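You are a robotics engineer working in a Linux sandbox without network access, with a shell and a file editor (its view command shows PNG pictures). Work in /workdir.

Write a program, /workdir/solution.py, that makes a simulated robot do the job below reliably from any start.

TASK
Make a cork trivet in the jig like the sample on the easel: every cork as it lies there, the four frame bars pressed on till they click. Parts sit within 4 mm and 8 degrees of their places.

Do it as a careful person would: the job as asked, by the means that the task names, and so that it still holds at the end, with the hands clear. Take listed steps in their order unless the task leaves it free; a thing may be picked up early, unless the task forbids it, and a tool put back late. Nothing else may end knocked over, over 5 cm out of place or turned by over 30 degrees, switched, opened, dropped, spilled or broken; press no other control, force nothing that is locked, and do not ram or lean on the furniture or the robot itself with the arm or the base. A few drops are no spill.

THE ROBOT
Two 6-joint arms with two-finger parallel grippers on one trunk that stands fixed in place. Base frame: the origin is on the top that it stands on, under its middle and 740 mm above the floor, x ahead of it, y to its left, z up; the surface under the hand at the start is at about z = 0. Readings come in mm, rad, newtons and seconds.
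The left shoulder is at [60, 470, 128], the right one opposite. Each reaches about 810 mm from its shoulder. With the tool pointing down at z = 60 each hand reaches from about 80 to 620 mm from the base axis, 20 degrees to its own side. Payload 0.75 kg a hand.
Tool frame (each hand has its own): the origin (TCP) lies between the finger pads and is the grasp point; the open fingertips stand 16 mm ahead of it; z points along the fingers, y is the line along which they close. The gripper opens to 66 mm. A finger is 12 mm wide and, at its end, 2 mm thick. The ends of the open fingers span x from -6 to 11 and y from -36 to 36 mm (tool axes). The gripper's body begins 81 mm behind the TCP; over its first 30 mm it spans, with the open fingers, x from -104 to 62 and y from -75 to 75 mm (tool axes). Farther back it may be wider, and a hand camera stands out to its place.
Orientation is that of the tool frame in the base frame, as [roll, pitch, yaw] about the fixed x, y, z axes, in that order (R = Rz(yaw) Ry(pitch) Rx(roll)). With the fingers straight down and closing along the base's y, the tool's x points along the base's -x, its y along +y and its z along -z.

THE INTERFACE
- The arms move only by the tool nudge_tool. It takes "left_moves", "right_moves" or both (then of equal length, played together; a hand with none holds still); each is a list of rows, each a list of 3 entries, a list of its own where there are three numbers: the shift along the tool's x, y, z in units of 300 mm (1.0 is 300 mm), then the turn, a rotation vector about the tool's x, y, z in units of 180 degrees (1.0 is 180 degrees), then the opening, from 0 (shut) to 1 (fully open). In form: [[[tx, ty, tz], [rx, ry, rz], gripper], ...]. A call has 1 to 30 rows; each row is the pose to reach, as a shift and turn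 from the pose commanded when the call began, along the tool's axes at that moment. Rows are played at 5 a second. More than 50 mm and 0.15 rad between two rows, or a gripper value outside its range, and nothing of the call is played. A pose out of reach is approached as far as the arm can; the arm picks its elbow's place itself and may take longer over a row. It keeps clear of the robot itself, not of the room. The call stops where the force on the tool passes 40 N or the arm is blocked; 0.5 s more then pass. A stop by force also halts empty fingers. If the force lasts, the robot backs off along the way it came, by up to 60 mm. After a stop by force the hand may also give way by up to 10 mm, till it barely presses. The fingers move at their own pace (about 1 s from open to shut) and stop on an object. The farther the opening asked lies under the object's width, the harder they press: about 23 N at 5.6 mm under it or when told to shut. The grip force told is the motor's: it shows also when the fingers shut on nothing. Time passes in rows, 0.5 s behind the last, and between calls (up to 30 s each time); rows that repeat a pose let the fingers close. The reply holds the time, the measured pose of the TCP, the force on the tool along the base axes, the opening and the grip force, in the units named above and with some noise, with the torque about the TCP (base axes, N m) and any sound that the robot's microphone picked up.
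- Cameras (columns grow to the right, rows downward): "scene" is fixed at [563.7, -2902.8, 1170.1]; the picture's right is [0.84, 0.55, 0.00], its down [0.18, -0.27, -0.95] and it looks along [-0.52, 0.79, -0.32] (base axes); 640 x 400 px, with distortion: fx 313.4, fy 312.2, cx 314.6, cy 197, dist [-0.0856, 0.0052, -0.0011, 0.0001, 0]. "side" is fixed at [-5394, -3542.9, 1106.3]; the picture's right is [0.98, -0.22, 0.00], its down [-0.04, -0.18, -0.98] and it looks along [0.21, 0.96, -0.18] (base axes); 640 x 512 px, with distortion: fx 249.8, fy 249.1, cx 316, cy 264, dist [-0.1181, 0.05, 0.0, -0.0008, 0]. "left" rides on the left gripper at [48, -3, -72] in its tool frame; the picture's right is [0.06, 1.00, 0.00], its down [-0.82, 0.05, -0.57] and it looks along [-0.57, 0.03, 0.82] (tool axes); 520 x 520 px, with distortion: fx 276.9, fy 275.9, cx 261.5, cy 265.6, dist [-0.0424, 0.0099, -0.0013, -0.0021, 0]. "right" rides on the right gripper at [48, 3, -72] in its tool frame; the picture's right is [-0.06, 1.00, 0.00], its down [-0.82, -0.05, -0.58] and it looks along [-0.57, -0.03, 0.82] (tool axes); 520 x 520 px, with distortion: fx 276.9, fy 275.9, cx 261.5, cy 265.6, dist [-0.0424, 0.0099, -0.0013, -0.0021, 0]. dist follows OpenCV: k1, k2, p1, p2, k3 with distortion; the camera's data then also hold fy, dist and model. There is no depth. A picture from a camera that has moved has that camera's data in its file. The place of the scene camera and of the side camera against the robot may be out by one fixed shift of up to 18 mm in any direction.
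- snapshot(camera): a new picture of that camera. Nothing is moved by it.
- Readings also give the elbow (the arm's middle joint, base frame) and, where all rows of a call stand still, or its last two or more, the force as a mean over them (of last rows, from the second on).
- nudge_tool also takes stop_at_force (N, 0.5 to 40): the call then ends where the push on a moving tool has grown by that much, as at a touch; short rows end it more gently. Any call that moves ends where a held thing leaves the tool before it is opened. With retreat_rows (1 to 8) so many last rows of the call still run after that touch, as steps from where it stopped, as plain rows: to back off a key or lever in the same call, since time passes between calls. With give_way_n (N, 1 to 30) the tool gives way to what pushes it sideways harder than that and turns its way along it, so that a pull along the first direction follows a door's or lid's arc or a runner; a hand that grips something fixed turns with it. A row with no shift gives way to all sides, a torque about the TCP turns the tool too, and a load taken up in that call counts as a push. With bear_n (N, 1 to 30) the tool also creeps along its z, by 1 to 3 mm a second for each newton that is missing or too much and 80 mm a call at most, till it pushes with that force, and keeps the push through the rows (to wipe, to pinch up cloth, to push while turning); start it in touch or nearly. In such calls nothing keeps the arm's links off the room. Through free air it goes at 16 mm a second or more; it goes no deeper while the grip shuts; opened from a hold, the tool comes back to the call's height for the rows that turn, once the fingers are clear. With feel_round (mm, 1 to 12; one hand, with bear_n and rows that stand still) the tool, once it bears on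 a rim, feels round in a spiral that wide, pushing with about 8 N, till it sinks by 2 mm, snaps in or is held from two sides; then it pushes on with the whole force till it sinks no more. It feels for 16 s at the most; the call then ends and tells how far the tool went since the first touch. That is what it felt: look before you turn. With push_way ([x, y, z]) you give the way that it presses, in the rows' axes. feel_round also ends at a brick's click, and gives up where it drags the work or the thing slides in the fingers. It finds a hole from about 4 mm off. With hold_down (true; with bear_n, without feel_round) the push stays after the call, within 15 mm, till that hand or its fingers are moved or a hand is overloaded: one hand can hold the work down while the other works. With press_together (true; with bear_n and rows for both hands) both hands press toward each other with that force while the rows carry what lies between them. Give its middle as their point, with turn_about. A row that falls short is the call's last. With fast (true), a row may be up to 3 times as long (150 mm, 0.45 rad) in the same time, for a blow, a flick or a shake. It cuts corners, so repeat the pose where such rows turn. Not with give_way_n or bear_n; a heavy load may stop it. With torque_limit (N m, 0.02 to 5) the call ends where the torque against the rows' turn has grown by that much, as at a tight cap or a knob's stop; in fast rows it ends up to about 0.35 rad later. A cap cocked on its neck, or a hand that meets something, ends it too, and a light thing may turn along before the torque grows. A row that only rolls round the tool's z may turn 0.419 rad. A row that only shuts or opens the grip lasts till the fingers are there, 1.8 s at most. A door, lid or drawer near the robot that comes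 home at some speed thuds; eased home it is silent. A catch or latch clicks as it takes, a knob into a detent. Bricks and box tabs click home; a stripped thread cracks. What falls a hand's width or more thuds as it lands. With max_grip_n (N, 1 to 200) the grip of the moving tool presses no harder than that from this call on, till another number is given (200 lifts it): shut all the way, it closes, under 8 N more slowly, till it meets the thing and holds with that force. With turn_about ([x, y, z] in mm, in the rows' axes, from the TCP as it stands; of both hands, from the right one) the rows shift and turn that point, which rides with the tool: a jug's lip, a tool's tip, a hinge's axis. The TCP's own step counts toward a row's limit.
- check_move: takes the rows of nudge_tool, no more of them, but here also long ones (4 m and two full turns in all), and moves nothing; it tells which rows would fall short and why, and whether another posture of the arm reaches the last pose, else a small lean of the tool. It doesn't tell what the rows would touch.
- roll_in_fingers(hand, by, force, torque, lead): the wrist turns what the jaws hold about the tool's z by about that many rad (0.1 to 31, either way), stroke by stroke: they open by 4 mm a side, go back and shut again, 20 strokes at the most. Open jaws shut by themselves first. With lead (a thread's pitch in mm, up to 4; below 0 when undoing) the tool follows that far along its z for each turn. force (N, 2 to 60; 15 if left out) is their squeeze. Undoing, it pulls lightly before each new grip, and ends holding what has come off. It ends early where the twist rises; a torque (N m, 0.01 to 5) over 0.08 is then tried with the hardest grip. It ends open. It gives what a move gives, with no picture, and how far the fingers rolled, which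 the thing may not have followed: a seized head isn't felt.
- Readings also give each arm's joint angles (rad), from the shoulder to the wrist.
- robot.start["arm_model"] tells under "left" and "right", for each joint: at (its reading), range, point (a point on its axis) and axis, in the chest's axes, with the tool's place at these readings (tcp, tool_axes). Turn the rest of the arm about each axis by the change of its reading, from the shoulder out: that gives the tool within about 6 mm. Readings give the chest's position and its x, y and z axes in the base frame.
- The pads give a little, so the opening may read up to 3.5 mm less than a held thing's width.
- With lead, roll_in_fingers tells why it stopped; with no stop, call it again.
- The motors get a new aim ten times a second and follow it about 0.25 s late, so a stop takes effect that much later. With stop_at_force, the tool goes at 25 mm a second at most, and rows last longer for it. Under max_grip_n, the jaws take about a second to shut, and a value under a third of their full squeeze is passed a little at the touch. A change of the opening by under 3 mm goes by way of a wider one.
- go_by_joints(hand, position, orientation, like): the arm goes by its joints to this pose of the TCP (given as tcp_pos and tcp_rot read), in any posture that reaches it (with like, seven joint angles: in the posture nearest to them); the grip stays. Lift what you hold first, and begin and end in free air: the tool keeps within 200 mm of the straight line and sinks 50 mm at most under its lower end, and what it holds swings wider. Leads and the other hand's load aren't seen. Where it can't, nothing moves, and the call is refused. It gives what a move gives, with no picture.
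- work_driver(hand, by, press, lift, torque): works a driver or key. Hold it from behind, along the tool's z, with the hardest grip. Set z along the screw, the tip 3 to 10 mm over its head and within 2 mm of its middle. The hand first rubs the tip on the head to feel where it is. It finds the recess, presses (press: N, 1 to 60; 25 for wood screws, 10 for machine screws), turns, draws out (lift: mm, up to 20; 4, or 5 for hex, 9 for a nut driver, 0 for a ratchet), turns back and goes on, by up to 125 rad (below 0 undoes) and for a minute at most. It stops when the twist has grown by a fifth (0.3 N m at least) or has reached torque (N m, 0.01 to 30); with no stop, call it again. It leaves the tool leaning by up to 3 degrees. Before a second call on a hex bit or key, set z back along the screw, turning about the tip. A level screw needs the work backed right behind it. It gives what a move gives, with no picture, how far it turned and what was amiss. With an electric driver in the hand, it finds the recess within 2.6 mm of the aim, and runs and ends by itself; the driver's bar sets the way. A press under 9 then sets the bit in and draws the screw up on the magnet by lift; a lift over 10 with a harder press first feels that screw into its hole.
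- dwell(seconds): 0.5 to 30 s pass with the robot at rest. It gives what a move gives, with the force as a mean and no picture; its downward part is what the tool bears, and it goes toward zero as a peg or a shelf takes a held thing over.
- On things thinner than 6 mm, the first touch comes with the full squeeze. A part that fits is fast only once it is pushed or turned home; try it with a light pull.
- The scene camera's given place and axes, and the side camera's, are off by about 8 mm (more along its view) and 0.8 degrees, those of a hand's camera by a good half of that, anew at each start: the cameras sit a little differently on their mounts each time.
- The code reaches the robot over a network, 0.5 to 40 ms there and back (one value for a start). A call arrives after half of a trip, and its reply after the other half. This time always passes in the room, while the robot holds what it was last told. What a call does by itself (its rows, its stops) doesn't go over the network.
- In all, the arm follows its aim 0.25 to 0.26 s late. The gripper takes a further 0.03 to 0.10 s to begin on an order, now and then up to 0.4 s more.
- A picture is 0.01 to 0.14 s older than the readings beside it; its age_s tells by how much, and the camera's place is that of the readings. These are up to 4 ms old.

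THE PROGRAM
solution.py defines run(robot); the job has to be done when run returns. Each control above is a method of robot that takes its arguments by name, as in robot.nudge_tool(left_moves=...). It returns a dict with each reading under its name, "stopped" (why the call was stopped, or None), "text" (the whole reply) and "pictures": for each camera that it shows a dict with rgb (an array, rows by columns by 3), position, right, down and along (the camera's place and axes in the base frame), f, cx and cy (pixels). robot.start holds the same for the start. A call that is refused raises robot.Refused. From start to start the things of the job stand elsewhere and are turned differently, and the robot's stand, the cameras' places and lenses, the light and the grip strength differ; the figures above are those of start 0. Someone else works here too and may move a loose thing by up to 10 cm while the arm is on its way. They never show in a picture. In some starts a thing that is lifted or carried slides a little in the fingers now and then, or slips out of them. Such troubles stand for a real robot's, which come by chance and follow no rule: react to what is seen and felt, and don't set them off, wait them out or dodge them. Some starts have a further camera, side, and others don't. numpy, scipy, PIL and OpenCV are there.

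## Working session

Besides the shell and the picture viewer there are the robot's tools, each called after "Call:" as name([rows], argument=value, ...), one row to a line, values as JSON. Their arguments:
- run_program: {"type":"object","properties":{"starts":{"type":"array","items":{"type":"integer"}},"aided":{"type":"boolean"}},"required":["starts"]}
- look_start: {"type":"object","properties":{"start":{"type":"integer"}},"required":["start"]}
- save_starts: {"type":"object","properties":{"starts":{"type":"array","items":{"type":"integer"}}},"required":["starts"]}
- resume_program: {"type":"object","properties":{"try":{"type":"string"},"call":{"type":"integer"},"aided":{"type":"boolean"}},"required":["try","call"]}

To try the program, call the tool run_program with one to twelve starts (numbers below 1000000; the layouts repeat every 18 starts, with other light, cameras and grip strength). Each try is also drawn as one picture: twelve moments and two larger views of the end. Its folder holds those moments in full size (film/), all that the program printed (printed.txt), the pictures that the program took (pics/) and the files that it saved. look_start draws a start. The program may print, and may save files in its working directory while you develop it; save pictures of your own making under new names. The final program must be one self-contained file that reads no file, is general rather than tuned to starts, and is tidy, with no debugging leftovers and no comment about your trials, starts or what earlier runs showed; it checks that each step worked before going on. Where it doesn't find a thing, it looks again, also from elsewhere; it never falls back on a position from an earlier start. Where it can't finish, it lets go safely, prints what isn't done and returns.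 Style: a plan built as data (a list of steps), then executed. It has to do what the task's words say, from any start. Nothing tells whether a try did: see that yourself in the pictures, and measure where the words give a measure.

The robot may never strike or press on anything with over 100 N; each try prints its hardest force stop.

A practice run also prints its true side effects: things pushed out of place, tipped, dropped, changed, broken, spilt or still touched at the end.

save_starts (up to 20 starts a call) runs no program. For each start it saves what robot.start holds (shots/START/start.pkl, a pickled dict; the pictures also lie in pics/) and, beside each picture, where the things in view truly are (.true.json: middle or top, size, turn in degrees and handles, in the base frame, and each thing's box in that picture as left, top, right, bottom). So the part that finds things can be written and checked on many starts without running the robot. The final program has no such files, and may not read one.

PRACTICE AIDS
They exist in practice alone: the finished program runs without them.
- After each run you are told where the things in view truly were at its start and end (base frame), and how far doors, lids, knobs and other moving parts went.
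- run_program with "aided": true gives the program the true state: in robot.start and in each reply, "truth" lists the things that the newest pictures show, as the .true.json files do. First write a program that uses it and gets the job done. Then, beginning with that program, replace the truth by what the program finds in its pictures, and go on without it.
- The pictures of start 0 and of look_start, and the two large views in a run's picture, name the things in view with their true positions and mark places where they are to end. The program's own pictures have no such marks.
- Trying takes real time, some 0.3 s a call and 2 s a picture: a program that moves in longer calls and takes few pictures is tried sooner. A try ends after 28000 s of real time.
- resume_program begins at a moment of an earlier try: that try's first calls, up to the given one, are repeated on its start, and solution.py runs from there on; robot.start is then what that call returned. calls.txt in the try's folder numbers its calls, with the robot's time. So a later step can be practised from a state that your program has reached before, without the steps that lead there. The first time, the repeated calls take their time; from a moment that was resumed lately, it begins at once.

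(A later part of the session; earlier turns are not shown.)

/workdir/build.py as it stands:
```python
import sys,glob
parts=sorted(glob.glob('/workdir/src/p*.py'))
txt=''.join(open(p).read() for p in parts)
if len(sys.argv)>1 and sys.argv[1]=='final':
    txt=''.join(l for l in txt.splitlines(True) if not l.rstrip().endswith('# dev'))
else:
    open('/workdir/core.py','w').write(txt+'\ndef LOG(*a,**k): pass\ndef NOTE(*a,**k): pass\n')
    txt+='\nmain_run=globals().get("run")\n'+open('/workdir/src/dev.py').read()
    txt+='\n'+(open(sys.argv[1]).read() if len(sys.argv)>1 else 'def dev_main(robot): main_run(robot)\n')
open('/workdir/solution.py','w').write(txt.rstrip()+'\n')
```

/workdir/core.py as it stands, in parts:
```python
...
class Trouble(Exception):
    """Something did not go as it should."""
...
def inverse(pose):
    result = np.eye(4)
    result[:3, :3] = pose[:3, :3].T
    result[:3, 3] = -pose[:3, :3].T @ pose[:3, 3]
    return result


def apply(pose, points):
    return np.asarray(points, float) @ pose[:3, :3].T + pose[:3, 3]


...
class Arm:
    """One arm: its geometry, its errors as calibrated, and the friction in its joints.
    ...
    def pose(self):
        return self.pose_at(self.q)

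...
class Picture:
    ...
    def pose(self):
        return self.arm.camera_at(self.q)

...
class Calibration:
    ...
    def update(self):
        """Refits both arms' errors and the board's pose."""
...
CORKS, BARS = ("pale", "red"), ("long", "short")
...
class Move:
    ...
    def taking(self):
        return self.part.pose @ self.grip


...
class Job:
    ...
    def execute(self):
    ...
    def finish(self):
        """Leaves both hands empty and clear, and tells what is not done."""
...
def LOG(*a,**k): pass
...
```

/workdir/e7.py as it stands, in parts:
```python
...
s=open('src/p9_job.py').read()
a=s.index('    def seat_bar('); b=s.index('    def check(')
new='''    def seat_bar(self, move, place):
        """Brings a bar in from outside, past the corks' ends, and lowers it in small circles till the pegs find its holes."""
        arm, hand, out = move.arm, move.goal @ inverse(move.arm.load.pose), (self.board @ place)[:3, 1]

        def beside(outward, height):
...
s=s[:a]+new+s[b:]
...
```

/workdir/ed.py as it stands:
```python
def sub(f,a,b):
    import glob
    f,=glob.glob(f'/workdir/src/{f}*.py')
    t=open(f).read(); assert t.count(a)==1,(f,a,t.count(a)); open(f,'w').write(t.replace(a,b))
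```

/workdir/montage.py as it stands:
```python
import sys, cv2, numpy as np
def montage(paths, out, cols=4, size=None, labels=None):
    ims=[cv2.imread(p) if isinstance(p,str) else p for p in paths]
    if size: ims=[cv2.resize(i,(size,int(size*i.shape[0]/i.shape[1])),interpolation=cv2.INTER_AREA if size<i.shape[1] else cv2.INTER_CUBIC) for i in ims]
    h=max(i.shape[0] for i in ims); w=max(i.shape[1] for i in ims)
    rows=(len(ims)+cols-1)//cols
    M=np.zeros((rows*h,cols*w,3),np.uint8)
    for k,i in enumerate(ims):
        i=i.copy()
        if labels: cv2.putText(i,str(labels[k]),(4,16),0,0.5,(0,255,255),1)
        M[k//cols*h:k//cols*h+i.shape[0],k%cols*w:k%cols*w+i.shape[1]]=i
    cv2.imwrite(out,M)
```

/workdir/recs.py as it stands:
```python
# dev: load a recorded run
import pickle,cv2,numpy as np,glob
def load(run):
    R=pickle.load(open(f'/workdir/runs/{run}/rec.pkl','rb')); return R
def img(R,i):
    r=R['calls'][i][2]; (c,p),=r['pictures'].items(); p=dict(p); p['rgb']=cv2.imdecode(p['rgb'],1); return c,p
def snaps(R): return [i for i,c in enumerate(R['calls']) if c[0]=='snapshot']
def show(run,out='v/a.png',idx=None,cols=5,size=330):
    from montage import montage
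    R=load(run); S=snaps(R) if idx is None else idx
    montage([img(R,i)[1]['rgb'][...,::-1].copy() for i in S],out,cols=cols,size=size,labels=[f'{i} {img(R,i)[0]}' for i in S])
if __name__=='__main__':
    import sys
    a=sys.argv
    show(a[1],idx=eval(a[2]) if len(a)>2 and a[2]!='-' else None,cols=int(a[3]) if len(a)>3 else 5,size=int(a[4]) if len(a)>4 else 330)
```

```bash
cd /workdir; grep -v "settle" runs/029_start16/log.txt | cut -c1-170 | head -40; python - <<'EOF'
from recs import *
R=load('029_start16'); S=snaps(R); print(S); show('029_start16',idx=S[6:12],cols=3,size=400)
for i in range(14,28):
    c=R['calls'][i]
    if c[0]=='nudge_tool': print(i,c[2].get('right_ft_force'),[ (t['name'],t['centre'],t.get('tilt')) for t in c[2].get('truth',[]) if 'sample' in t['name'] or 'easel' in t['name']])
EOF
```

```text
[12 542s]   noted s(557,-19)86 l(497,368)80 l(566,314)74
[12 542s] STEP setting the right bar on its pegs short
[12 542s]   move right 2.70 False [557.  -18.9   8. ] 0.86
[14 552s]   measure short 1 [0.78 1.    nan 1.   1.   1.  ] [-0.88 -0.67 -1.02  0.   -0.   -0.  ]
[14 552s]   replan False 21.41
[14 552s]   move right 2.87 False [557.62 -18.07   6.98] 1.00
[16 556s]   measure short 1 [0.78 1.    nan 1.   1.   0.92] [ 0.36 -1.53  0.29  0.   -0.   -0.  ]
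[18 558s]   measure short 1 [0.65 1.    nan 1.   1.   1.  ] [-0.02 -0.13  0.2   0.   -0.   -0.  ]
[20 561s]   gripped 19.00 [ 0.09 -0.15 -0.16]
[22 562s]   measure short 1 [1.   1.    nan 1.   0.75 1.  ] [ 1.68 -0.32 -6.07 -0.01  0.   -0.01]
[24 566s]   measure short 1 [0.98 0.98  nan 0.58 0.96 1.  ] [ 0.58 -0.06 -0.79 -0.01 -0.01  0.  ]
[30 575s]   move left 0.14 True [204. -64.   8.] 1.00
[33 584s]   measure short 5 [1.   1.   1.    nan 1.   0.54] [ 1.91  0.2   0.36 -0.   -0.   -0.01]
[35 585s]   measure short 5 [1.   1.   1.    nan 1.   0.62] [ 0.5   0.37 -0.04  0.    0.   -0.  ]
[37 589s]   gripped 17.10 [-0.02 -0.59 -0.21]
[39 590s]   measure short 1 [1.   1.    nan 1.   0.79 1.  ] [ 0.33  0.02  0.06 -0.   -0.01  0.  ]
[42 593s]   measure short 1 [1.   0.97  nan 1.   1.   1.  ] [ 0.12  0.07 -0.04 -0.   -0.01  0.  ]
[42 593s]   board 72 9 [ 1.28 -1.13  0.79  0.    0.    0.  ] [20.66 12.44]
[45 596s]   measure short 1 [0.95 1.    nan 1.   1.   1.  ] [-0.01  0.03  0.11 -0.   -0.01  0.  ]
[45 596s]   board 36 0 [ 0.01 -0.71  0.02  0.   -0.    0.  ] [21.18  8.27]
[49 609s]   measure short 1 [0.88 1.    nan 1.   1.   1.  ] [ 0.01  0.03  0.2  -0.   -0.02 -0.  ]
[49 609s]   bar at 1.30 [ 0.66 -0.89  6.48 -0.   -0.01 -0.  ] 6.98
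[54 614s]   board 47 40 [ 1.14 -0.18  0.03  0.   -0.    0.  ] [18.05 11.87]
[57 622s] real 103.63 cpu 12.24
[1, 3, 5, 8, 10, 12, 14, 16, 18, 22, 24, 33, 35, 39, 42, 45, 49, 54]
15 [-23.5, -18.7, -2.9] [('sample trivet', [524.0, 120.0, 98.0], 0)]
17 [5.4, 4.2, 5.1] [('sample trivet', [524.0, 120.0, 98.0], 0)]
19 [-2.0, -1.5, 4.3] [('sample trivet', [524.0, 120.0, 98.0], 0)]
20 [-5.6, -4.1, 5.9] [('sample trivet', [524.0, 120.0, 98.0], 0)]
21 [0.0, -0.6, -9.3] [('sample trivet', [524.0, 120.0, 98.0], 0)]
23 [0.7, -0.2, 5.4] [('sample trivet', [524.0, 120.0, 98.0], 0)]
25 [-0.5, 2.2, 6.7] [('sample trivet', [524.0, 120.0, 98.0], 0)]
26 [0.1, 1.8, 6.4] [('sample trivet', [524.0, 120.0, 98.0], 0)]
27 [-1.7, -6.5, -2.1] [('sample trivet', [524.0, 120.0, 98.0], 0)]
```

View /workdir/v/a.png

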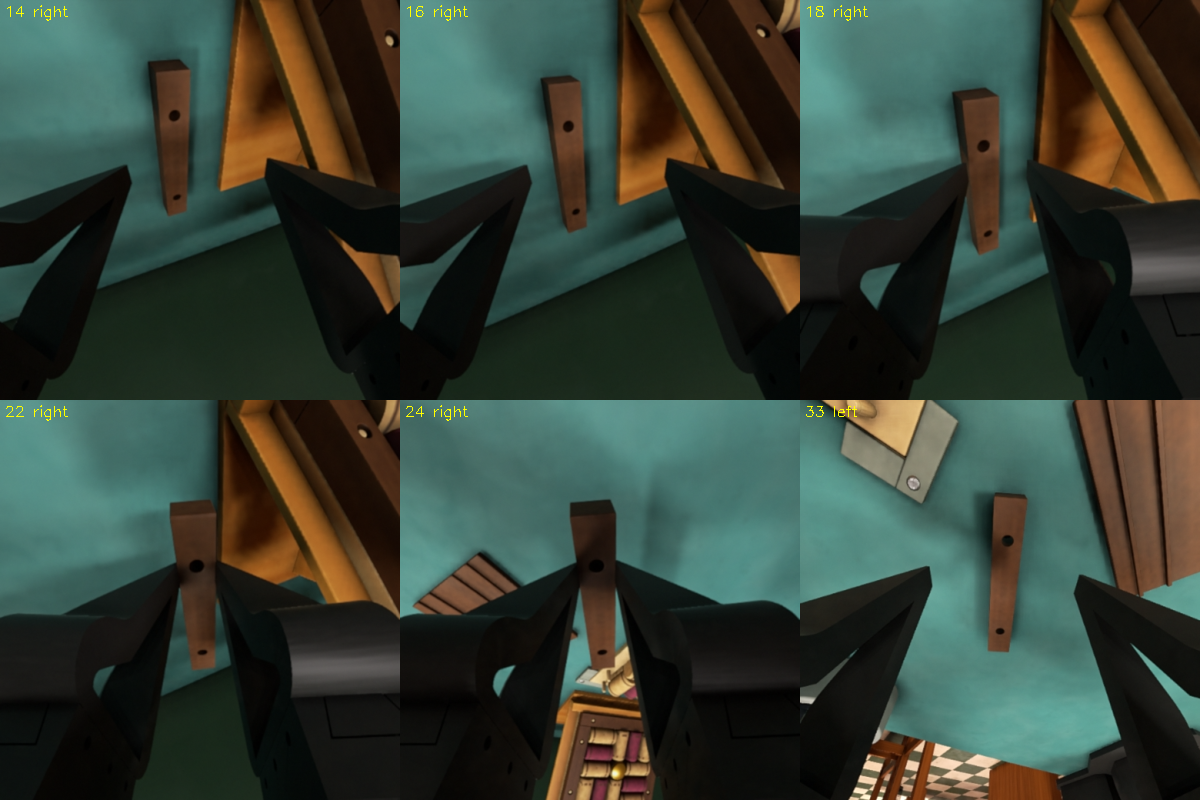

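```bash
cd /workdir; awk '/STEP setting the right bar/,/STEP setting the far bar/' runs/028_start20/log.txt | grep -v "settle\|board\|sits\|measure [rpg]" | cut -c1-150 | head -50; python - <<'EOF'
from recs import *
import re,glob
# where natural drops happened
for d in sorted(glob.glob('runs/0[12]*')):
    try: L=open(d+'/log.txt').read().splitlines()
    except: continue
    step=''
    for l in L:
        if 'STEP' in l: step=l.split('STEP')[1].strip()
        if 'STOPPED' in l and 'left the tool' in l: print(d,l[:45],'|',step)
EOF
```

```text
[347 484s] STEP setting the right bar on its pegs short
[347 484s]   move right 0.16 True [ 512.   -152.74    8.  ] 0.82
[350 491s]   measure short 1 [ 1.  1. nan  1.  1.  1.] [-0.93  0.2   0.34  0.   -0.   -0.04]
[353 494s]   measure short 1 [ 1.  1. nan  1.  1.  1.] [-0.02 -0.19  0.04  0.   -0.    0.  ]
[355 498s]   gripped 16.50 [ 0.29 -1.75 -1.78]
[357 499s]   measure short 1 [ 1.  1. nan  1.  1.  1.] [ 1.14 -0.24  1.32  0.   -0.01 -0.01]
[358 502s] STOPPED stopped in row 10 (right hand): the held thing left the tool; the commanded pose is now the measured one
[358 502s] TROUBLE the right arm fell short: stopped in row 10 (right hand): the held thing left the tool; the commanded pose is now the measured one
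[362 506s]   noted l(422,-136)55 g(202,-36)49
[364 511s]   noted s(444,-174)92
[364 511s] STEP setting the right bar on its pegs short
[364 511s]   move right 0.14 True [ 444.07 -174.05    8.  ] 0.92
[366 518s]   measure short 1 [ 1.  1. nan  1.  1.  1.] [-1.33  0.53  0.1   0.   -0.    0.04]
[368 519s]   measure short 1 [ 1.  1. nan  1.  1.  1.] [-0.04  0.02 -0.18  0.   -0.    0.  ]
[370 522s]   gripped 16.70 [ 0.32 -0.24 -0.35]
[372 524s]   measure short 1 [ 1.  1. nan  1.  1.  1.] [-0.04 -0.18  0.01  0.   -0.01 -0.01]
[373 526s] STOPPED stopped in row 9 (right hand): the held thing left the tool; the commanded pose is now the measured one
[373 526s] TROUBLE the right arm fell short: stopped in row 9 (right hand): the held thing left the tool; the commanded pose is now the measured one
[377 531s]   noted s(349,-67)86
[384 546s]   audit 14 0
[384 546s] STEP setting the right bar on its pegs short
[384 546s]   move right 0.62 True [348.7  -67.49   8.  ] 0.86
[386 549s]   measure short 5 [0.  0.2 0.  nan 0.  0. ] [-0.09  7.67  0.21 -0.   -0.    0.02]
[386 549s]   noted l(377,-103)73 s(279,-123)55
[386 549s]   move right 0.55 True [ 278.7  -123.49    8.  ] 0.55
[388 556s]   measure short 5 [1.   0.   0.83 0.83 0.17 0.08] [-2.75  0.77 -0.47  0.   -0.    0.02]
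[388 556s]   noted 
[390 560s]   noted s(391,-105)94
[390 560s]   move right 0.56 True [ 390.7  -105.49    8.  ] 0.94
[392 566s]   measure short 1 [1.   1.   1.   1.   1.   0.96] [ 0.43  0.33  0.4  -0.    0.    0.02]
[395 568s]   measure short 1 [1.   1.   1.   1.   1.   0.79] [-0.03  0.19  0.17 -0.    0.   -0.  ]
[397 572s]   gripped 16.90 [0.2  0.85 1.09]
[399 574s]   measure short 1 [1.   0.98 1.   1.   0.92 1.  ] [ 0.59 -0.16 -1.14  0.01  0.   -0.01]
[403 583s]   measure short 1 [1.   1.   1.   1.   0.79 1.  ] [ 0.01  0.06 -0.08  0.   -0.    0.  ]
[406 585s]   measure short 1 [0.75 1.   1.   1.   0.92 1.  ] [ 0.06 -0.02  0.04 -0.    0.    0.  ]
[411 599s]   measure short 1 [0.78 0.93 1.   1.   0.88 1.  ] [ 0.03  0.14 -0.03  0.   -0.    0.  ]
[411 599s]   bar at 1.30 [-0.84  0.28  8.35  0.   -0.    0.  ] 8.45
[416 605s] STEP setting the far bar on its pegs long
runs/020_start1 [471 617s] STOPPED stopped in row 18 (left ha | setting the near bar on its pegs long
runs/020_start1 [486 644s] STOPPED stopped in row 18 (left ha | setting the near bar on its pegs long
runs/022_start0 [424 637s] STOPPED stopped in row 1 (right ha | setting the right bar on its pegs short
runs/022_start0 [446 680s] STOPPED stopped in row 8 (right ha | setting the right bar on its pegs short
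runs/022_start5 [392 596s] STOPPED stopped in row 3 (left han | setting the left bar on its pegs short
runs/023_start6 [468 658s] STOPPED stopped in row 7 (left han | setting the near bar on its pegs long
runs/024_start0 [807 1766s] STOPPED stopped in row 4 (right h | setting the right bar on its pegs short
runs/024_start17 [571 744s] STOPPED stopped in row 6 (right ha | setting the near bar on its pegs long
runs/027_start0 [342 487s] STOPPED stopped in row 9 (right ha | setting the left bar on its pegs short
runs/027_start0 [452 664s] STOPPED stopped in row 5 (left han | setting the near bar on its pegs long
runs/028_start20 [358 502s] STOPPED stopped in row 10 (right h | setting the right bar on its pegs short
runs/028_start20 [373 526s] STOPPED stopped in row 9 (right ha | setting the right bar on its pegs short
```

```bash
cd /workdir; cat > e1.py <<'EOF'
from ed import sub
sub('p9','''        if not -4.5 < arm.opening - part.width < 1.5:''','''        if not -4.5 < arm.opening - part.width < 1.5 + 6 * abs(move.taking[2, 1]):''')
EOF
python e1.py; cat > d10.py <<'EOF'
# dev: opens the fingers now and then during a bar's carry, in motion, to practise the recovery
class RowGrip:
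    def __init__(s,k,g): s.n=0; s.k=k; s.g=g
    def __float__(s): s.n+=1; return s.g if s.n>s.k else 0.0
class TimeUp(Exception): pass
def dev_main(robot):
    rng=np.random.default_rng(int(abs(robot.start['left_tcp_pos'][0]*1000+robot.start['right_tcp_pos'][1]*10)))
    job=Job(robot); plain=Arm.send; drops={}; S=dict(last=0,step=None)
    def send(arm,commands):
        step=next((s for s in job.plan if s.due),None)
        if step is not S['step']: S.update(step=step,last=REC.clock)
        if REC.clock>S['last']+700 or REC.clock>2300: raise TimeUp
        if arm.load is not None and arm.grip==0 and arm.load.kind in BARS and REC.clock<1600 and len(commands)<29:
            for k,c in enumerate(commands):
                hazard=0.045*(c[2,3]>55)*(1 if drops.get(step.name,0)==0 else 0.4)
                if drops.get(step.name,0)<2 and rng.random()<hazard:
                    drops[step.name]=drops.get(step.name,0)+1
                    rows=(commands+[commands[-1]]*4)[:k+4]
                    arm.grip=RowGrip(k,(arm.load.width+8)/66)
                    try: plain(arm,rows)
                    finally: arm.grip=0
                    plain(arm,[rows[-1]]*5)
                    LOG('DROPPED',arm.load.kind,apply(inverse(job.board),arm.pose[:3,3]))
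                    raise Trouble('dropped')
        plain(arm,commands)
    Arm.send=send
    try: job.execute(); job.finish()
    except TimeUp: print('time up')
EOF
python build.py d10.py
```

```text
(no output)
```

Call:
run_program(starts=[115,134,153,172,191,210], aided=true)

```text
start 115: the program ran to its end; ended at 1175 s after 632 calls; force stops 0; side effects: none; picture: runs/030_start115/film.png
truly, at the start (base frame, mm): pale cork middle [307.0, 308.0, 18.0], turned 8.0 degrees; red cork middle [346.0, -203.0, 18.0], turned -21.0 degrees; pale cork middle [298.0, 371.0, 18.0], turned 8.0 degrees; pale cork middle [289.0, 435.0, 18.0], turned 8.0 degrees; red cork middle [369.0, -144.0, 18.0], turned -21.0 degrees; pale cork middle [280.0, 498.0, 18.0], turned 8.0 degrees; pale cork middle [251.0, 300.0, 18.0], turned 8.0 degrees; red cork middle [293.0, -183.0, 18.0], turned -21.0 degrees; pale cork middle [242.0, 363.0, 18.0], turned 8.0 degrees; pale cork middle [233.0, 427.0, 18.0], turned 8.0 degrees; red cork middle [316.0, -124.0, 18.0], turned -21.0 degrees; pale cork middle [224.0, 490.0, 18.0], turned 8.0 degrees; gold capped cork middle [441.0, -186.0, 14.0], turned -145.0 degrees; long frame bar middle [423.0, 400.0, 8.0], turned -112.0 degrees; long frame bar middle [588.0, 373.0, 8.0], turned 155.0 degrees; short frame bar middle [515.0, -179.0, 8.0], turned 180.0 degrees
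truly, at the end (base frame, mm): pale cork middle [367.0, 136.0, 20.0], turned 179.0 degrees; red cork middle [356.0, 76.0, 20.0], turned 90.0 degrees; pale cork middle [356.0, 52.0, 20.0], turned -90.0 degrees; pale cork middle [317.0, 136.0, 20.0], turned 0.0 degrees; red cork middle [281.0, 122.0, 20.0], turned 90.0 degrees; pale cork middle [322.0, 63.0, 20.0], turned 180.0 degrees; pale cork middle [281.0, 146.0, 20.0], turned 90.0 degrees; red cork middle [297.0, 62.0, 20.0], turned -1.0 degrees; pale cork middle [272.0, 62.0, 20.0], turned 180.0 degrees; pale cork middle [281.0, 97.0, 20.0], turned -91.0 degrees; red cork middle [341.0, 136.0, 20.0], turned 0.0 degrees; pale cork middle [356.0, 101.0, 20.0], turned -90.0 degrees; long frame bar middle [388.0, 99.0, 17.0], turned 90.0 degrees; long frame bar middle [378.0, 389.0, 12.0], turned 163.0 degrees; short frame bar middle [319.0, 30.0, 17.0], turned 89.0 degrees; short frame bar middle [319.0, 168.0, 17.0], turned 90.0 degrees
Trouble with setting the left bar on its pegs: dropped.
Trouble with setting the right bar on its pegs: dropped.
Trouble with setting the far bar on its pegs: dropped.
Trouble with setting the far bar on its pegs: dropped.
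~~~~~~~~~~~~~~~^^^^^^
  File "solution.py", line 1918, in put
    move = self.approach(step.kind, self.board @ step.place)
  File "solution.py", line 1741, in approach
    part = self.candidate(kind, goal)
  File "solution.py", line 1707, in candidate
    for _ in itertools.chain([None], self.search()):
             ~~~~~~~~~~~~~~~^^^^^^^^^^^^^^^^^^^^^^^
  File "solution.py", line 1703, in search
    yield self.look_at(self.sweep.pop())
          ~~~~~~~~~~~~^^^^^^^^^^^^^^^^^^
  File "solution.py", line 1693, in look_at
    self.note_strays(pictures, point, [kind for kind in BARS if kind in self.fumbled])
    ~~~~~~~~~~~~~~~~^^^^^^^^^^^^^^^^^^^^^^^^^^^^^^^^^^^^^^^^^^^^^^^^^^^^^^^^^^^^^^^^^^
  File "solution.py", line 1661, in note_strays
    stray = (find_stray_bar if kind in BARS else find_stray_cork)(view, kind, known)
  File "solution.py", line 1236, in find_stray_bar
    marks = scores(guesses, 0)
  File "solution.py", line 1226, in scores
    return (1 - strictness) * marks.mean(1) + strictness * marks.min(1) - taken
           ~~~~~~~~~~~~~~~~~~~~~~~~~~~~~~~~~~~~~~~~~~~~~~~~~~~~~~~~~~~~~^~~~~~~
ValueError: operands could not be broadcast together with shapes (51,) (100000,)

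start 134: the program ran to its end; ended at 895 s after 588 calls; force stops 0; side effects: none; picture: runs/030_start134/film.png
truly, at the start (base frame, mm): pale cork middle [221.0, 149.0, 18.0], turned -2.0 degrees; red cork middle [294.0, -273.0, 18.0], turned 10.0 degrees; pale cork middle [223.0, 213.0, 18.0], turned -2.0 degrees; pale cork middle [225.0, 277.0, 18.0], turned -2.0 degrees; red cork middle [283.0, -210.0, 18.0], turned 10.0 degrees; pale cork middle [227.0, 341.0, 18.0], turned -2.0 degrees; pale cork middle [165.0, 151.0, 18.0], turned -2.0 degrees; red cork middle [239.0, -283.0, 18.0], turned 10.0 degrees; pale cork middle [167.0, 215.0, 18.0], turned -2.0 degrees; pale cork middle [169.0, 278.0, 18.0], turned -2.0 degrees; red cork middle [228.0, -220.0, 18.0], turned 10.0 degrees; pale cork middle [171.0, 342.0, 18.0], turned -2.0 degrees; gold capped cork middle [151.0, -175.0, 14.0], turned -52.0 degrees; long frame bar middle [377.0, 302.0, 8.0], turned -76.0 degrees; long frame bar middle [500.0, 236.0, 8.0], turned 153.0 degrees; short frame bar middle [517.0, -281.0, 8.0], turned 46.0 degrees
truly, at the end (base frame, mm): pale cork middle [317.0, 36.0, 20.0], turned 180.0 degrees; red cork middle [248.0, -37.0, 20.0], turned 0.0 degrees; pale cork middle [223.0, -37.0, 20.0], turned 180.0 degrees; pale cork middle [268.0, 37.0, 20.0], turned 0.0 degrees; red cork middle [293.0, 37.0, 20.0], turned 0.0 degrees; pale cork middle [271.0, -37.0, 20.0], turned 0.0 degrees; pale cork middle [233.0, 46.0, 20.0], turned 90.0 degrees; red cork middle [306.0, -23.0, 20.0], turned -90.0 degrees; pale cork middle [306.0, -47.0, 20.0], turned -90.0 degrees; pale cork middle [233.0, -2.0, 20.0], turned -90.0 degrees; red cork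 middle [233.0, 23.0, 20.0], turned -90.0 degrees; pale cork middle [306.0, 1.0, 20.0], turned 90.0 degrees; gold capped cork middle [271.0, 0.0, 22.0], turned -67.0 degrees; long frame bar middle [201.0, 0.0, 16.0], turned 90.0 degrees; long frame bar middle [339.0, -1.0, 16.0], turned 90.0 degrees; short frame bar middle [270.0, -70.0, 16.0], turned -90.0 degrees
Trouble with setting the right bar on its pegs: the part is not where it was.
Trouble with setting the right bar on its pegs: dropped.
Trouble with setting the right bar on its pegs: dropped.
Trouble with setting the far bar on its pegs: dropped.
Trouble with setting the near bar on its pegs: dropped.
Trouble with setting the near bar on its pegs: dropped.
The trivet is finished.

start 153: the program ran to its end; ended at 1914 s after 856 calls; force stops 0; side effects: none; picture: runs/030_start153/film.png
truly, at the start (base frame, mm): pale cork middle [242.0, 219.0, 18.0], turned -16.0 degrees; red cork middle [312.0, -214.0, 18.0], turned -9.0 degrees; pale cork middle [277.0, 342.0, 18.0], turned -16.0 degrees; red cork middle [322.0, -151.0, 18.0], turned -9.0 degrees; pale cork middle [294.0, 404.0, 18.0], turned -16.0 degrees; red cork middle [257.0, -205.0, 18.0], turned -9.0 degrees; red cork middle [267.0, -142.0, 18.0], turned -9.0 degrees; gold capped cork middle [465.0, -70.0, 14.0], turned 34.0 degrees; long frame bar middle [430.0, 329.0, 8.0], turned -85.0 degrees; long frame bar middle [569.0, 235.0, 8.0], turned 168.0 degrees; short frame bar middle [271.0, -427.0, 8.0], turned -102.0 degrees; short frame bar middle [554.0, -162.0, 8.0], turned 90.0 degrees; trivet board middle [320.0, 50.0, 12.0], turned -90.0 degrees; cork rest middle [242.0, 319.0, 5.0], turned -106.0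 degrees; sample trivet middle [520.0, 63.0, 98.0], turned -88.0 degrees; cork rest middle [290.0, -178.0, 5.0], turned -99.0 degrees
truly, at the end (base frame, mm): pale cork middle [366.0, 86.0, 20.0], turned -180.0 degrees; red cork middle [357.0, 27.0, 20.0], turned 90.0 degrees; pale cork middle [321.0, 13.0, 20.0], turned -179.0 degrees; pale cork middle [357.0, 3.0, 20.0], turned -90.0 degrees; pale cork middle [357.0, 51.0, 20.0], turned 90.0 degrees; long frame bar middle [389.0, 50.0, 17.0], turned -90.0 degrees; short frame bar middle [320.0, -19.0, 17.0], turned 90.0 degrees; cork rest middle [236.0, 323.0, 5.0], turned -106.0 degrees; cork rest middle [287.0, -181.0, 5.0], turned -99.0 degrees; sample trivet middle [520.0, 63.0, 98.0], turned -88.0 degrees
Trouble with setting the left bar on its pegs: dropped.
Trouble with setting the left bar on its pegs: dropped.
Trouble with setting the right bar on its pegs: the left arm fell short: stopped in row 4 (left hand): the held thing left the tool; the commanded pose is now the measured one.
Trouble with setting the right bar on its pegs: dropped.
Trouble with setting the right bar on its pegs: dropped.
Trouble with setting the far bar on its pegs: dropped.
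Trouble with setting the far bar on its pegs: dropped.
Trouble with setting the near bar on its pegs: dropped.
time up

start 172: the program ran to its end; ended at 851 s after 552 calls; force stops 0; side effects: none; picture: runs/030_start172/film.png
truly, at the start (base frame, mm): pale cork middle [316.0, 149.0, 18.0], turned 4.0 degrees; red cork middle [372.0, -322.0, 18.0], turned 1.0 degrees; pale cork middle [311.0, 213.0, 18.0], turned 4.0 degrees; pale cork middle [306.0, 277.0, 18.0], turned 4.0 degrees; red cork middle [371.0, -258.0, 18.0], turned 1.0 degrees; pale cork middle [301.0, 341.0, 18.0], turned 4.0 degrees; pale cork middle [260.0, 145.0, 18.0], turned 4.0 degrees; red cork middle [316.0, -322.0, 18.0], turned 1.0 degrees; pale cork middle [255.0, 209.0, 18.0], turned 4.0 degrees; pale cork middle [250.0, 273.0, 18.0], turned 4.0 degrees; red cork middle [315.0, -258.0, 18.0], turned 1.0 degrees; pale cork middle [245.0, 336.0, 18.0], turned 4.0 degrees; long frame bar middle [578.0, 142.0, 8.0], turned -2.0 degrees; long frame bar middle [462.0, 293.0, 8.0], turned -157.0 degrees; short frame bar middle [131.0, -277.0, 8.0], turned -133.0 degrees; short frame bar middle [479.0, -267.0, 8.0], turned 163.0 degrees
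truly, at the end (base frame, mm): pale cork middle [367.0, -12.0, 20.0], turned 0.0 degrees; red cork middle [358.0, -72.0, 20.0], turned -90.0 degrees; pale cork middle [358.0, -96.0, 20.0], turned -90.0 degrees; pale cork middle [318.0, -12.0, 20.0], turned 0.0 degrees; red cork middle [283.0, -26.0, 20.0], turned -90.0 degrees; pale cork middle [323.0, -87.0, 20.0], turned 180.0 degrees; pale cork middle [283.0, -2.0, 20.0], turned -90.0 degrees; red cork middle [298.0, -86.0, 20.0], turned 180.0 degrees; pale cork middle [274.0, -86.0, 20.0], turned 0.0 degrees; pale cork middle [284.0, -51.0, 20.0], turned -90.0 degrees; red cork middle [343.0, -12.0, 20.0], turned -180.0 degrees; pale cork middle [358.0, -47.0, 20.0], turned -90.0 degrees; gold capped cork middle [322.0, -49.0, 22.0], turned 176.0 degrees; long frame bar middle [390.0, -49.0, 16.0], turned -90.0 degrees; long frame bar middle [252.0, -49.0, 16.0], turned -90.0 degrees; short frame bar middle [321.0, -118.0, 16.0], turned 90.0 degrees
Trouble with setting the far bar on its pegs: dropped.
Trouble with setting the far bar on its pegs: dropped.
Trouble with setting the near bar on its pegs: dropped.
Trouble with setting the near bar on its pegs: dropped.
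The trivet is finished.

start 191: the program ran to its end; ended at 1518 s after 725 calls; force stops 0; side effects: none; picture: runs/030_start191/film.png
truly, at the start (base frame, mm): red cork middle [342.0, -320.0, 18.0], turned 4.0 degrees; red cork middle [337.0, -256.0, 18.0], turned 4.0 degrees; pale cork middle [262.0, 303.0, 18.0], turned -8.0 degrees; red cork middle [286.0, -324.0, 18.0], turned 4.0 degrees; red cork middle [281.0, -260.0, 18.0], turned 4.0 degrees; gold capped cork middle [612.0, -315.0, 14.0], turned 61.0 degrees; long frame bar middle [405.0, 261.0, 8.0], turned -103.0 degrees; long frame bar middle [469.0, 278.0, 8.0], turned 90.0 degrees; short frame bar middle [403.0, -405.0, 8.0], turned -9.0 degrees; short frame bar middle [541.0, -242.0, 8.0], turned -14.0 degrees; trivet board middle [320.0, -50.0, 12.0], turned -90.0 degrees; cork rest middle [312.0, -290.0, 5.0], turned -86.0 degrees; cork rest middle [222.0, 212.0, 5.0], turned -98.0 degrees; sample trivet middle [529.0, -48.0, 98.0], turned -89.0 degrees
truly, at the end (base frame, mm): pale cork middle [366.0, -14.0, 20.0], turned 0.0 degrees; red cork middle [356.0, -73.0, 20.0], turned -90.0 degrees; pale cork middle [273.0, -87.0, 20.0], turned 0.0 degrees; pale cork middle [317.0, -14.0, 20.0], turned 1.0 degrees; red cork middle [342.0, -14.0, 20.0], turned 0.0 degrees; pale cork middle [322.0, -87.0, 20.0], turned 180.0 degrees; pale cork middle [281.0, -4.0, 20.0], turned 90.0 degrees; red cork middle [297.0, -87.0, 20.0], turned 180.0 degrees; pale cork middle [356.0, -97.0, 20.0], turned -90.0 degrees; pale cork middle [282.0, -52.0, 20.0], turned -90.0 degrees; red cork middle [281.0, -28.0, 20.0], turned 90.0 degrees; pale cork middle [356.0, -49.0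, 20.0], turned -90.0 degrees; gold capped cork middle [321.0, -49.0, 22.0], turned 76.0 degrees; long frame bar middle [378.0, 91.0, 12.0], turned -43.0 degrees; long frame bar middle [388.0, -51.0, 17.0], turned -90.0 degrees; short frame bar middle [319.0, -119.0, 17.0], turned -90.0 degrees
Trouble with setting the left bar on its pegs: dropped.
Trouble with setting the right bar on its pegs: dropped.
Trouble with setting the far bar on its pegs: dropped.
Trouble with setting the near bar on its pegs: dropped.
time up

start 210: the program ran to its end; ended at 1157 s after 554 calls; force stops 0; side effects: wv bar right is still touched; picture: runs/030_start210/film.png
truly, at the start (base frame, mm): pale cork middle [197.0, 156.0, 18.0], turned -20.0 degrees; pale cork middle [220.0, 216.0, 18.0], turned -20.0 degrees; pale cork middle [242.0, 276.0, 18.0], turned -20.0 degrees; pale cork middle [145.0, 176.0, 18.0], turned -20.0 degrees; pale cork middle [167.0, 236.0, 18.0], turned -20.0 degrees; pale cork middle [190.0, 296.0, 18.0], turned -20.0 degrees; gold capped cork middle [82.0, -339.0, 14.0], turned -137.0 degrees; long frame bar middle [398.0, 186.0, 8.0], turned 6.0 degrees; long frame bar middle [407.0, 363.0, 8.0], turned 94.0 degrees; short frame bar middle [358.0, -204.0, 8.0], turned 110.0 degrees; short frame bar middle [284.0, -359.0, 8.0], turned 113.0 degrees; sample trivet middle [445.0, -7.0, 98.0], turned -101.0 degrees; trivet board middle [220.0, 0.0, 12.0], turned -90.0 degrees; cork rest middle [176.0, -197.0, 5.0], turned -112.0 degrees; cork rest middle [205.0, 256.0, 5.0], turned -110.0 degrees
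truly, at the end (base frame, mm): pale cork middle [267.0, 38.0, 20.0], turned 0.0 degrees; red cork middle [258.0, -22.0, 20.0], turned -90.0 degrees; pale cork middle [172.0, -37.0, 20.0], turned 0.0 degrees; pale cork middle [217.0, 38.0, 20.0], turned 0.0 degrees; red cork middle [181.0, 24.0, 20.0], turned -90.0 degrees; pale cork middle [221.0, -38.0, 20.0], turned 0.0 degrees; pale cork middle [181.0, 48.0, 20.0], turned -90.0 degrees; red cork middle [197.0, -38.0, 20.0], turned 180.0 degrees; pale cork middle [259.0, -47.0, 20.0], turned -90.0 degrees; pale cork middle [180.0, -1.0, 20.0], turned -90.0 degrees; red cork middle [242.0, 38.0, 20.0], turned 180.0 degrees; pale cork middle [259.0, 3.0, 20.0], turned -90.0 degrees; gold capped cork middle [220.0, 2.0, 22.0], turned -91.0 degrees; long frame bar middle [398.0, 186.0, 8.0], turned 6.0 degrees; long frame bar middle [407.0, 363.0, 8.0], turned 94.0 degrees; short frame bar middle [220.0, 70.0, 17.0], turned 90.0 degrees
Trouble with setting the right bar on its pegs: dropped.
Trouble with setting the right bar on its pegs: the fingers have not closed on the fallen bar.
time up
```

```bash
cd /workdir; cat > dr.py <<'EOF'
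# dev: where dropped bars came to lie, and how long the recovery took
import sys,re,glob
from recs import *
np.set_printoptions(precision=1,suppress=True,linewidth=200)
for d in sorted(glob.glob(f'runs/{sys.argv[1]}*')):
    R=load(d.split('/')[1]); L=open(d+'/log.txt').read().splitlines(); print('==',d,L[-1])
    for n,l in enumerate(L):
        if 'DROPPED' in l or ('STOPPED' in l and 'left the tool' in l):
            c=int(l[1:].split()[0]); t0=int(l.split()[1][:-2])
            nx=next((m for m in L[n+1:] if 'gripped' in m),None)
            seen={}
            for k in range(c+1,min(c+14,len(R['calls']))):
                r=R['calls'][k][2]
                if isinstance(r,dict):
                    for t in r.get('truth',[]):
                        if 'bar' in t['name'] and not(t['centre'][2] in(16,17,18) and t.get('tilt',0)<3): seen[tuple(t['centre'])]=(t['name'][0],t['centre'],t.get('yaw'),t.get('tilt'))
            odd=[v for v in seen.values() if v[1][2]!=8 or v[3]]
            print('  ',l[:50],'->',nx and int(nx.split()[1][:-2])-t0,'s',odd[-2:])
EOF
python dr.py 030
```

```text
== runs/030_start115 [631 1175s] real 1381.13 cpu 192.49
   [329 490s] DROPPED short [-126.43 -115.97   83.62] -> 110 s []
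   [407 644s] DROPPED short [ 196.66 -308.59   57.57] -> 17 s [('s', [515.0, -178.0, 57.0], 179.0, 0), ('s', [392.0, -64.0, 93.0], -21.0, 13)]
   [449 719s] DROPPED long [ 13.08 253.09  61.7 ] -> 121 s [('l', [378.0, 389.0, 12.0], 163.0, 89)]
   [504 859s] DROPPED long [69.36 30.36 37.91] -> 99 s [('l', [393.0, 101.0, 27.0], 91.0, 30), ('l', [378.0, 389.0, 12.0], 163.0, 89)]
== runs/030_start134 [587 895s] real 1064.95 cpu 75.55
   [359 495s] DROPPED short [  48.74 -196.4    61.25] -> 20 s [('s', [371.0, -276.0, 56.0], 48.0, 0), ('s', [371.0, -276.0, 57.0], 48.0, 0)]
   [379 531s] DROPPED short [ 30.62 -73.3   33.07] -> 104 s [('s', [270.0, -92.0, 15.0], 90.0, 90)]
   [460 690s] DROPPED long [58.38 45.4  62.7 ] -> 32 s [('s', [271.0, -68.0, 17.0], -91.0, 180)]
   [507 764s] DROPPED long [ 84.1  183.    57.06] -> 20 s [('s', [270.0, -69.0, 17.0], -91.0, 180)]
   [521 788s] DROPPED long [100.76 251.38  55.33] -> 14 s [('l', [201.0, 1.0, 64.0], 90.0, 0), ('l', [221.0, -1.0, 60.0], 90.0, 0)]
== runs/030_start153 [855 1914s] real 2287.14 cpu 475.53
   [343 500s] DROPPED short [-30.86  69.59  64.99] -> 96 s [('s', [289.0, 88.0, 39.0], -103.0, 0)]
   [396 606s] DROPPED short [-31.29  76.22  54.72] -> 50 s [('s', [319.0, 167.0, 9.0], 77.0, 90)]
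   [480 776s] STOPPED stopped in row 4 (left hand): t -> 94 s [('s', [327.0, 168.0, 9.0], -179.0, 90)]
   [509 850s] DROPPED short [ 49.93 250.09  68.  ] -> 20 s [('s', [337.0, 255.0, 57.0], -43.0, 0)]
   [532 888s] DROPPED short [ 31.97 -70.8   37.52] -> 61 s []
   [560 955s] DROPPED long [ 28.23 250.92  56.68] -> 231 s [('l', [458.0, 280.0, 21.0], 171.0, 10)]
   [598 1076s] DROPPED long [112.33 233.34  74.38] -> 110 s [('l', [466.0, 302.0, 21.0], 159.0, 94)]
   [678 1286s] DROPPED long [-166.21   35.86   49.69] -> None s [('l', [155.0, 57.0, 9.0], 95.0, 90)]
== runs/030_start172 [551 851s] real 1015.58 cpu 63.81
   [389 564s] DROPPED long [ 40.99 178.31  58.17] -> 28 s []
   [407 596s] DROPPED long [ 78.49 209.27  55.01] -> 14 s [('l', [390.0, -50.0, 64.0], -90.0, 1), ('l', [373.0, -49.0, 58.0], -90.0, 0)]
   [449 661s] DROPPED long [-69.5  -32.09  38.32] -> 105 s [('l', [247.0, -51.0, 28.0], -88.0, 20)]
   [477 730s] DROPPED long [-164.61   38.37   55.51] -> 36 s []
== runs/030_start191 [724 1518s] real 1811.86 cpu 328.88
   [343 501s] DROPPED short [-31.64  69.4   60.27] -> 33 s []
   [395 584s] DROPPED short [ 28.96 -70.9   35.42] -> 109 s [('s', [320.0, -133.0, 16.0], -90.0, 100)]
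   [473 740s] DROPPED long [69.18 31.64 64.49] -> 37 s [('l', [394.0, 62.0, 13.0], -68.0, 4)]
   [525 832s] DROPPED long [-20.43   7.33  59.97] -> None s [('l', [378.0, 91.0, 12.0], -43.0, 115)]
== runs/030_start210 [553 1157s] real 1344.11 cpu 245.90
   [330 477s] DROPPED short [ 32.08 -75.8   57.24] -> 680 s []
```

```bash
cd /workdir; F='settle|  board|sits|measure [rpg]|noted $'; awk '/^\[449 /,/^\[480 /' runs/030_start115/log.txt | grep -Ev "$F" | cut -c1-150 | head -24; echo; awk '/^\[678 /,0' runs/030_start153/log.txt | grep -Ev "$F" | cut -c1-150 | head -40; python - <<'EOF'
from recs import *
R=load('030_start115'); S=[i for i in snaps(R) if i>449][:4]; ims=[img(R,i)[1]['rgb'][...,::-1].copy() for i in S]; lab=[f'115:{i}' for i in S]
R=load('030_start153'); S=[i for i in snaps(R) if i>678][:4]; ims+=[img(R,i)[1]['rgb'][...,::-1].copy() for i in S]; lab+=[f'153:{i}' for i in S]
R=load('030_start191'); S=[i for i in snaps(R) if i>525][:4]; ims+=[img(R,i)[1]['rgb'][...,::-1].copy() for i in S]; lab+=[f'191:{i}' for i in S]
R=load('030_start210'); S=[i for i in snaps(R) if i>330][:4]; ims+=[img(R,i)[1]['rgb'][...,::-1].copy() for i in S]; lab+=[f'210:{i}' for i in S]
from montage import montage
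montage(ims,'v/a.png',cols=4,size=360,labels=lab)
EOF
```

```text
[449 719s] DROPPED long [ 13.08 253.09  61.7 ]
[449 719s] TROUBLE dropped
[452 722s]   noted s(401,380)72
[454 728s]   noted s(403,380)71 s(447,474)49
[456 733s]   noted s(405,380)72 g(431,432)49
[459 744s]   noted s(383,386)55
[459 744s]   stray bar long 0.61 [242.99 350.24   9.25   1.7   -0.01]
[467 764s]   audit 15 0
[467 764s] STEP setting the far bar on its pegs long
[470 771s]   noted s(403,378)72
[472 777s]   noted s(403,380)72 s(447,474)50
[474 783s]   noted s(405,380)72 g(431,432)48
[477 794s]   noted s(383,386)55
[477 794s]   stray bar long 0.60 [242.99 351.75  10.8    1.7   -0.01]
[479 804s]   noted s(403,377)62 s(439,449)55
[481 810s]   noted l(457,493)93 s(397,381)74
[483 816s]   noted l(457,493)92 s(401,381)72
[486 825s]   noted l(435,431)55
[486 825s]   stray bar long 0.63 [304.26 362.11  12.29   1.73   0.05]
[486 825s]   move left 0.44 True [457.   492.55   8.  ] 0.92
[488 835s]   measure long 1 [1.   1.   1.   1.   0.79 1.  ] [-0.14  0.01 -1.68 -0.    0.    0.03]
[490 837s]   measure long 1 [1.   1.   1.   1.   0.83 1.  ] [-0.38 -0.02  0.09 -0.    0.    0.  ]
[492 840s]   gripped 16.90 [ 0.04  0.1  -0.07]
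[494 842s]   measure long 1 [1.   1.   1.   1.   0.79 1.  ] [-0.04 -0.18  0.17  0.    0.   -0.01]

[678 1286s] DROPPED long [-166.21   35.86   49.69]
[678 1286s] TROUBLE dropped
[681 1289s]   noted l(157,55)95
[688 1304s]   audit 16 0
[688 1304s] STEP setting the near bar on its pegs long
[688 1304s]   move right 0.02 True [157.37  55.3    8.  ] 0.95
[691 1314s]   measure long 5 [0.05 1.    nan 1.   0.   0.  ] [ 4.56 -0.85 -4.75 -0.    0.   -0.01]
[691 1314s]   measure long 5 [0.   1.   0.92 1.   0.   0.  ] [ 0.64 -0.69  0.63 -0.   -0.   -0.01]
[691 1314s]   noted l(157,57)55
[691 1314s]   move left 0.13 True [157.37  57.3    8.  ] 0.55
[694 1325s]   measure long 5 [1.   0.   1.   0.92 0.   0.  ] [ 1.54  0.76  0.37  0.    0.   -0.01]
[694 1325s]   measure long 5 [0.   1.   0.92 1.   0.   0.  ] [ 0.63 -0.07  0.4   0.    0.   -0.01]
[694 1325s]   noted l(157,55)55
[696 1330s]   noted l(157,55)55
[698 1336s]   noted l(157,55)55
[701 1345s]   noted l(155,57)55
[703 1351s]   noted s(159,37)71
[703 1351s]   stray bar long 0.56 [ 276.27 -148.16   23.11    1.65    0.18]
[705 1360s]   noted l(157,55)55
[707 1366s]   noted l(157,55)55
[710 1376s]   noted l(155,57)55
[712 1382s]   noted s(159,37)71
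[712 1382s]   stray bar long 0.60 [ 276.57 -151.57   20.93    1.63    0.17]
[725 1404s]   noted l(158,57)55
[727 1414s]   noted l(156,59)55
[731 1427s]   noted l(156,57)55
[734 1438s]   noted l(156,59)55
[734 1438s]   stray bar long 0.62 [163.64  60.67  24.72   1.84  -0.22]
[742 1460s]   audit 16 0
[749 1484s]   noted g(-42,488)50 g(200,334)48 s(234,452)48
[749 1484s]   stray bar long 0.45 [217.75 366.21   9.68   1.4   -0.01]
[759 1530s]   stray bar long 0.52 [271.25 388.18  38.71   1.62   0.38]
[767 1562s]   stray bar long 0.40 [780.57 397.92  41.62   2.74   0.41]
[769 1574s]   noted s(150,140)55
[774 1590s]   noted s(142,158)51
[775 1597s] STOPPED stopped in row 21 (left hand): the arm was blocked (upper arm on something outside); the commanded pose is now the measured one
[775 1597s] TEXT the left upper arm leant on something, up to 40 N
[778 1604s]   noted s(148,140)55
[778 1604s]   stray bar long 0.65 [192.75 289.42   8.86   1.29  -0.01]
[787 1641s]   stray bar long 0.65 [199.89 287.99   8.74   1.3    0.  ]
```

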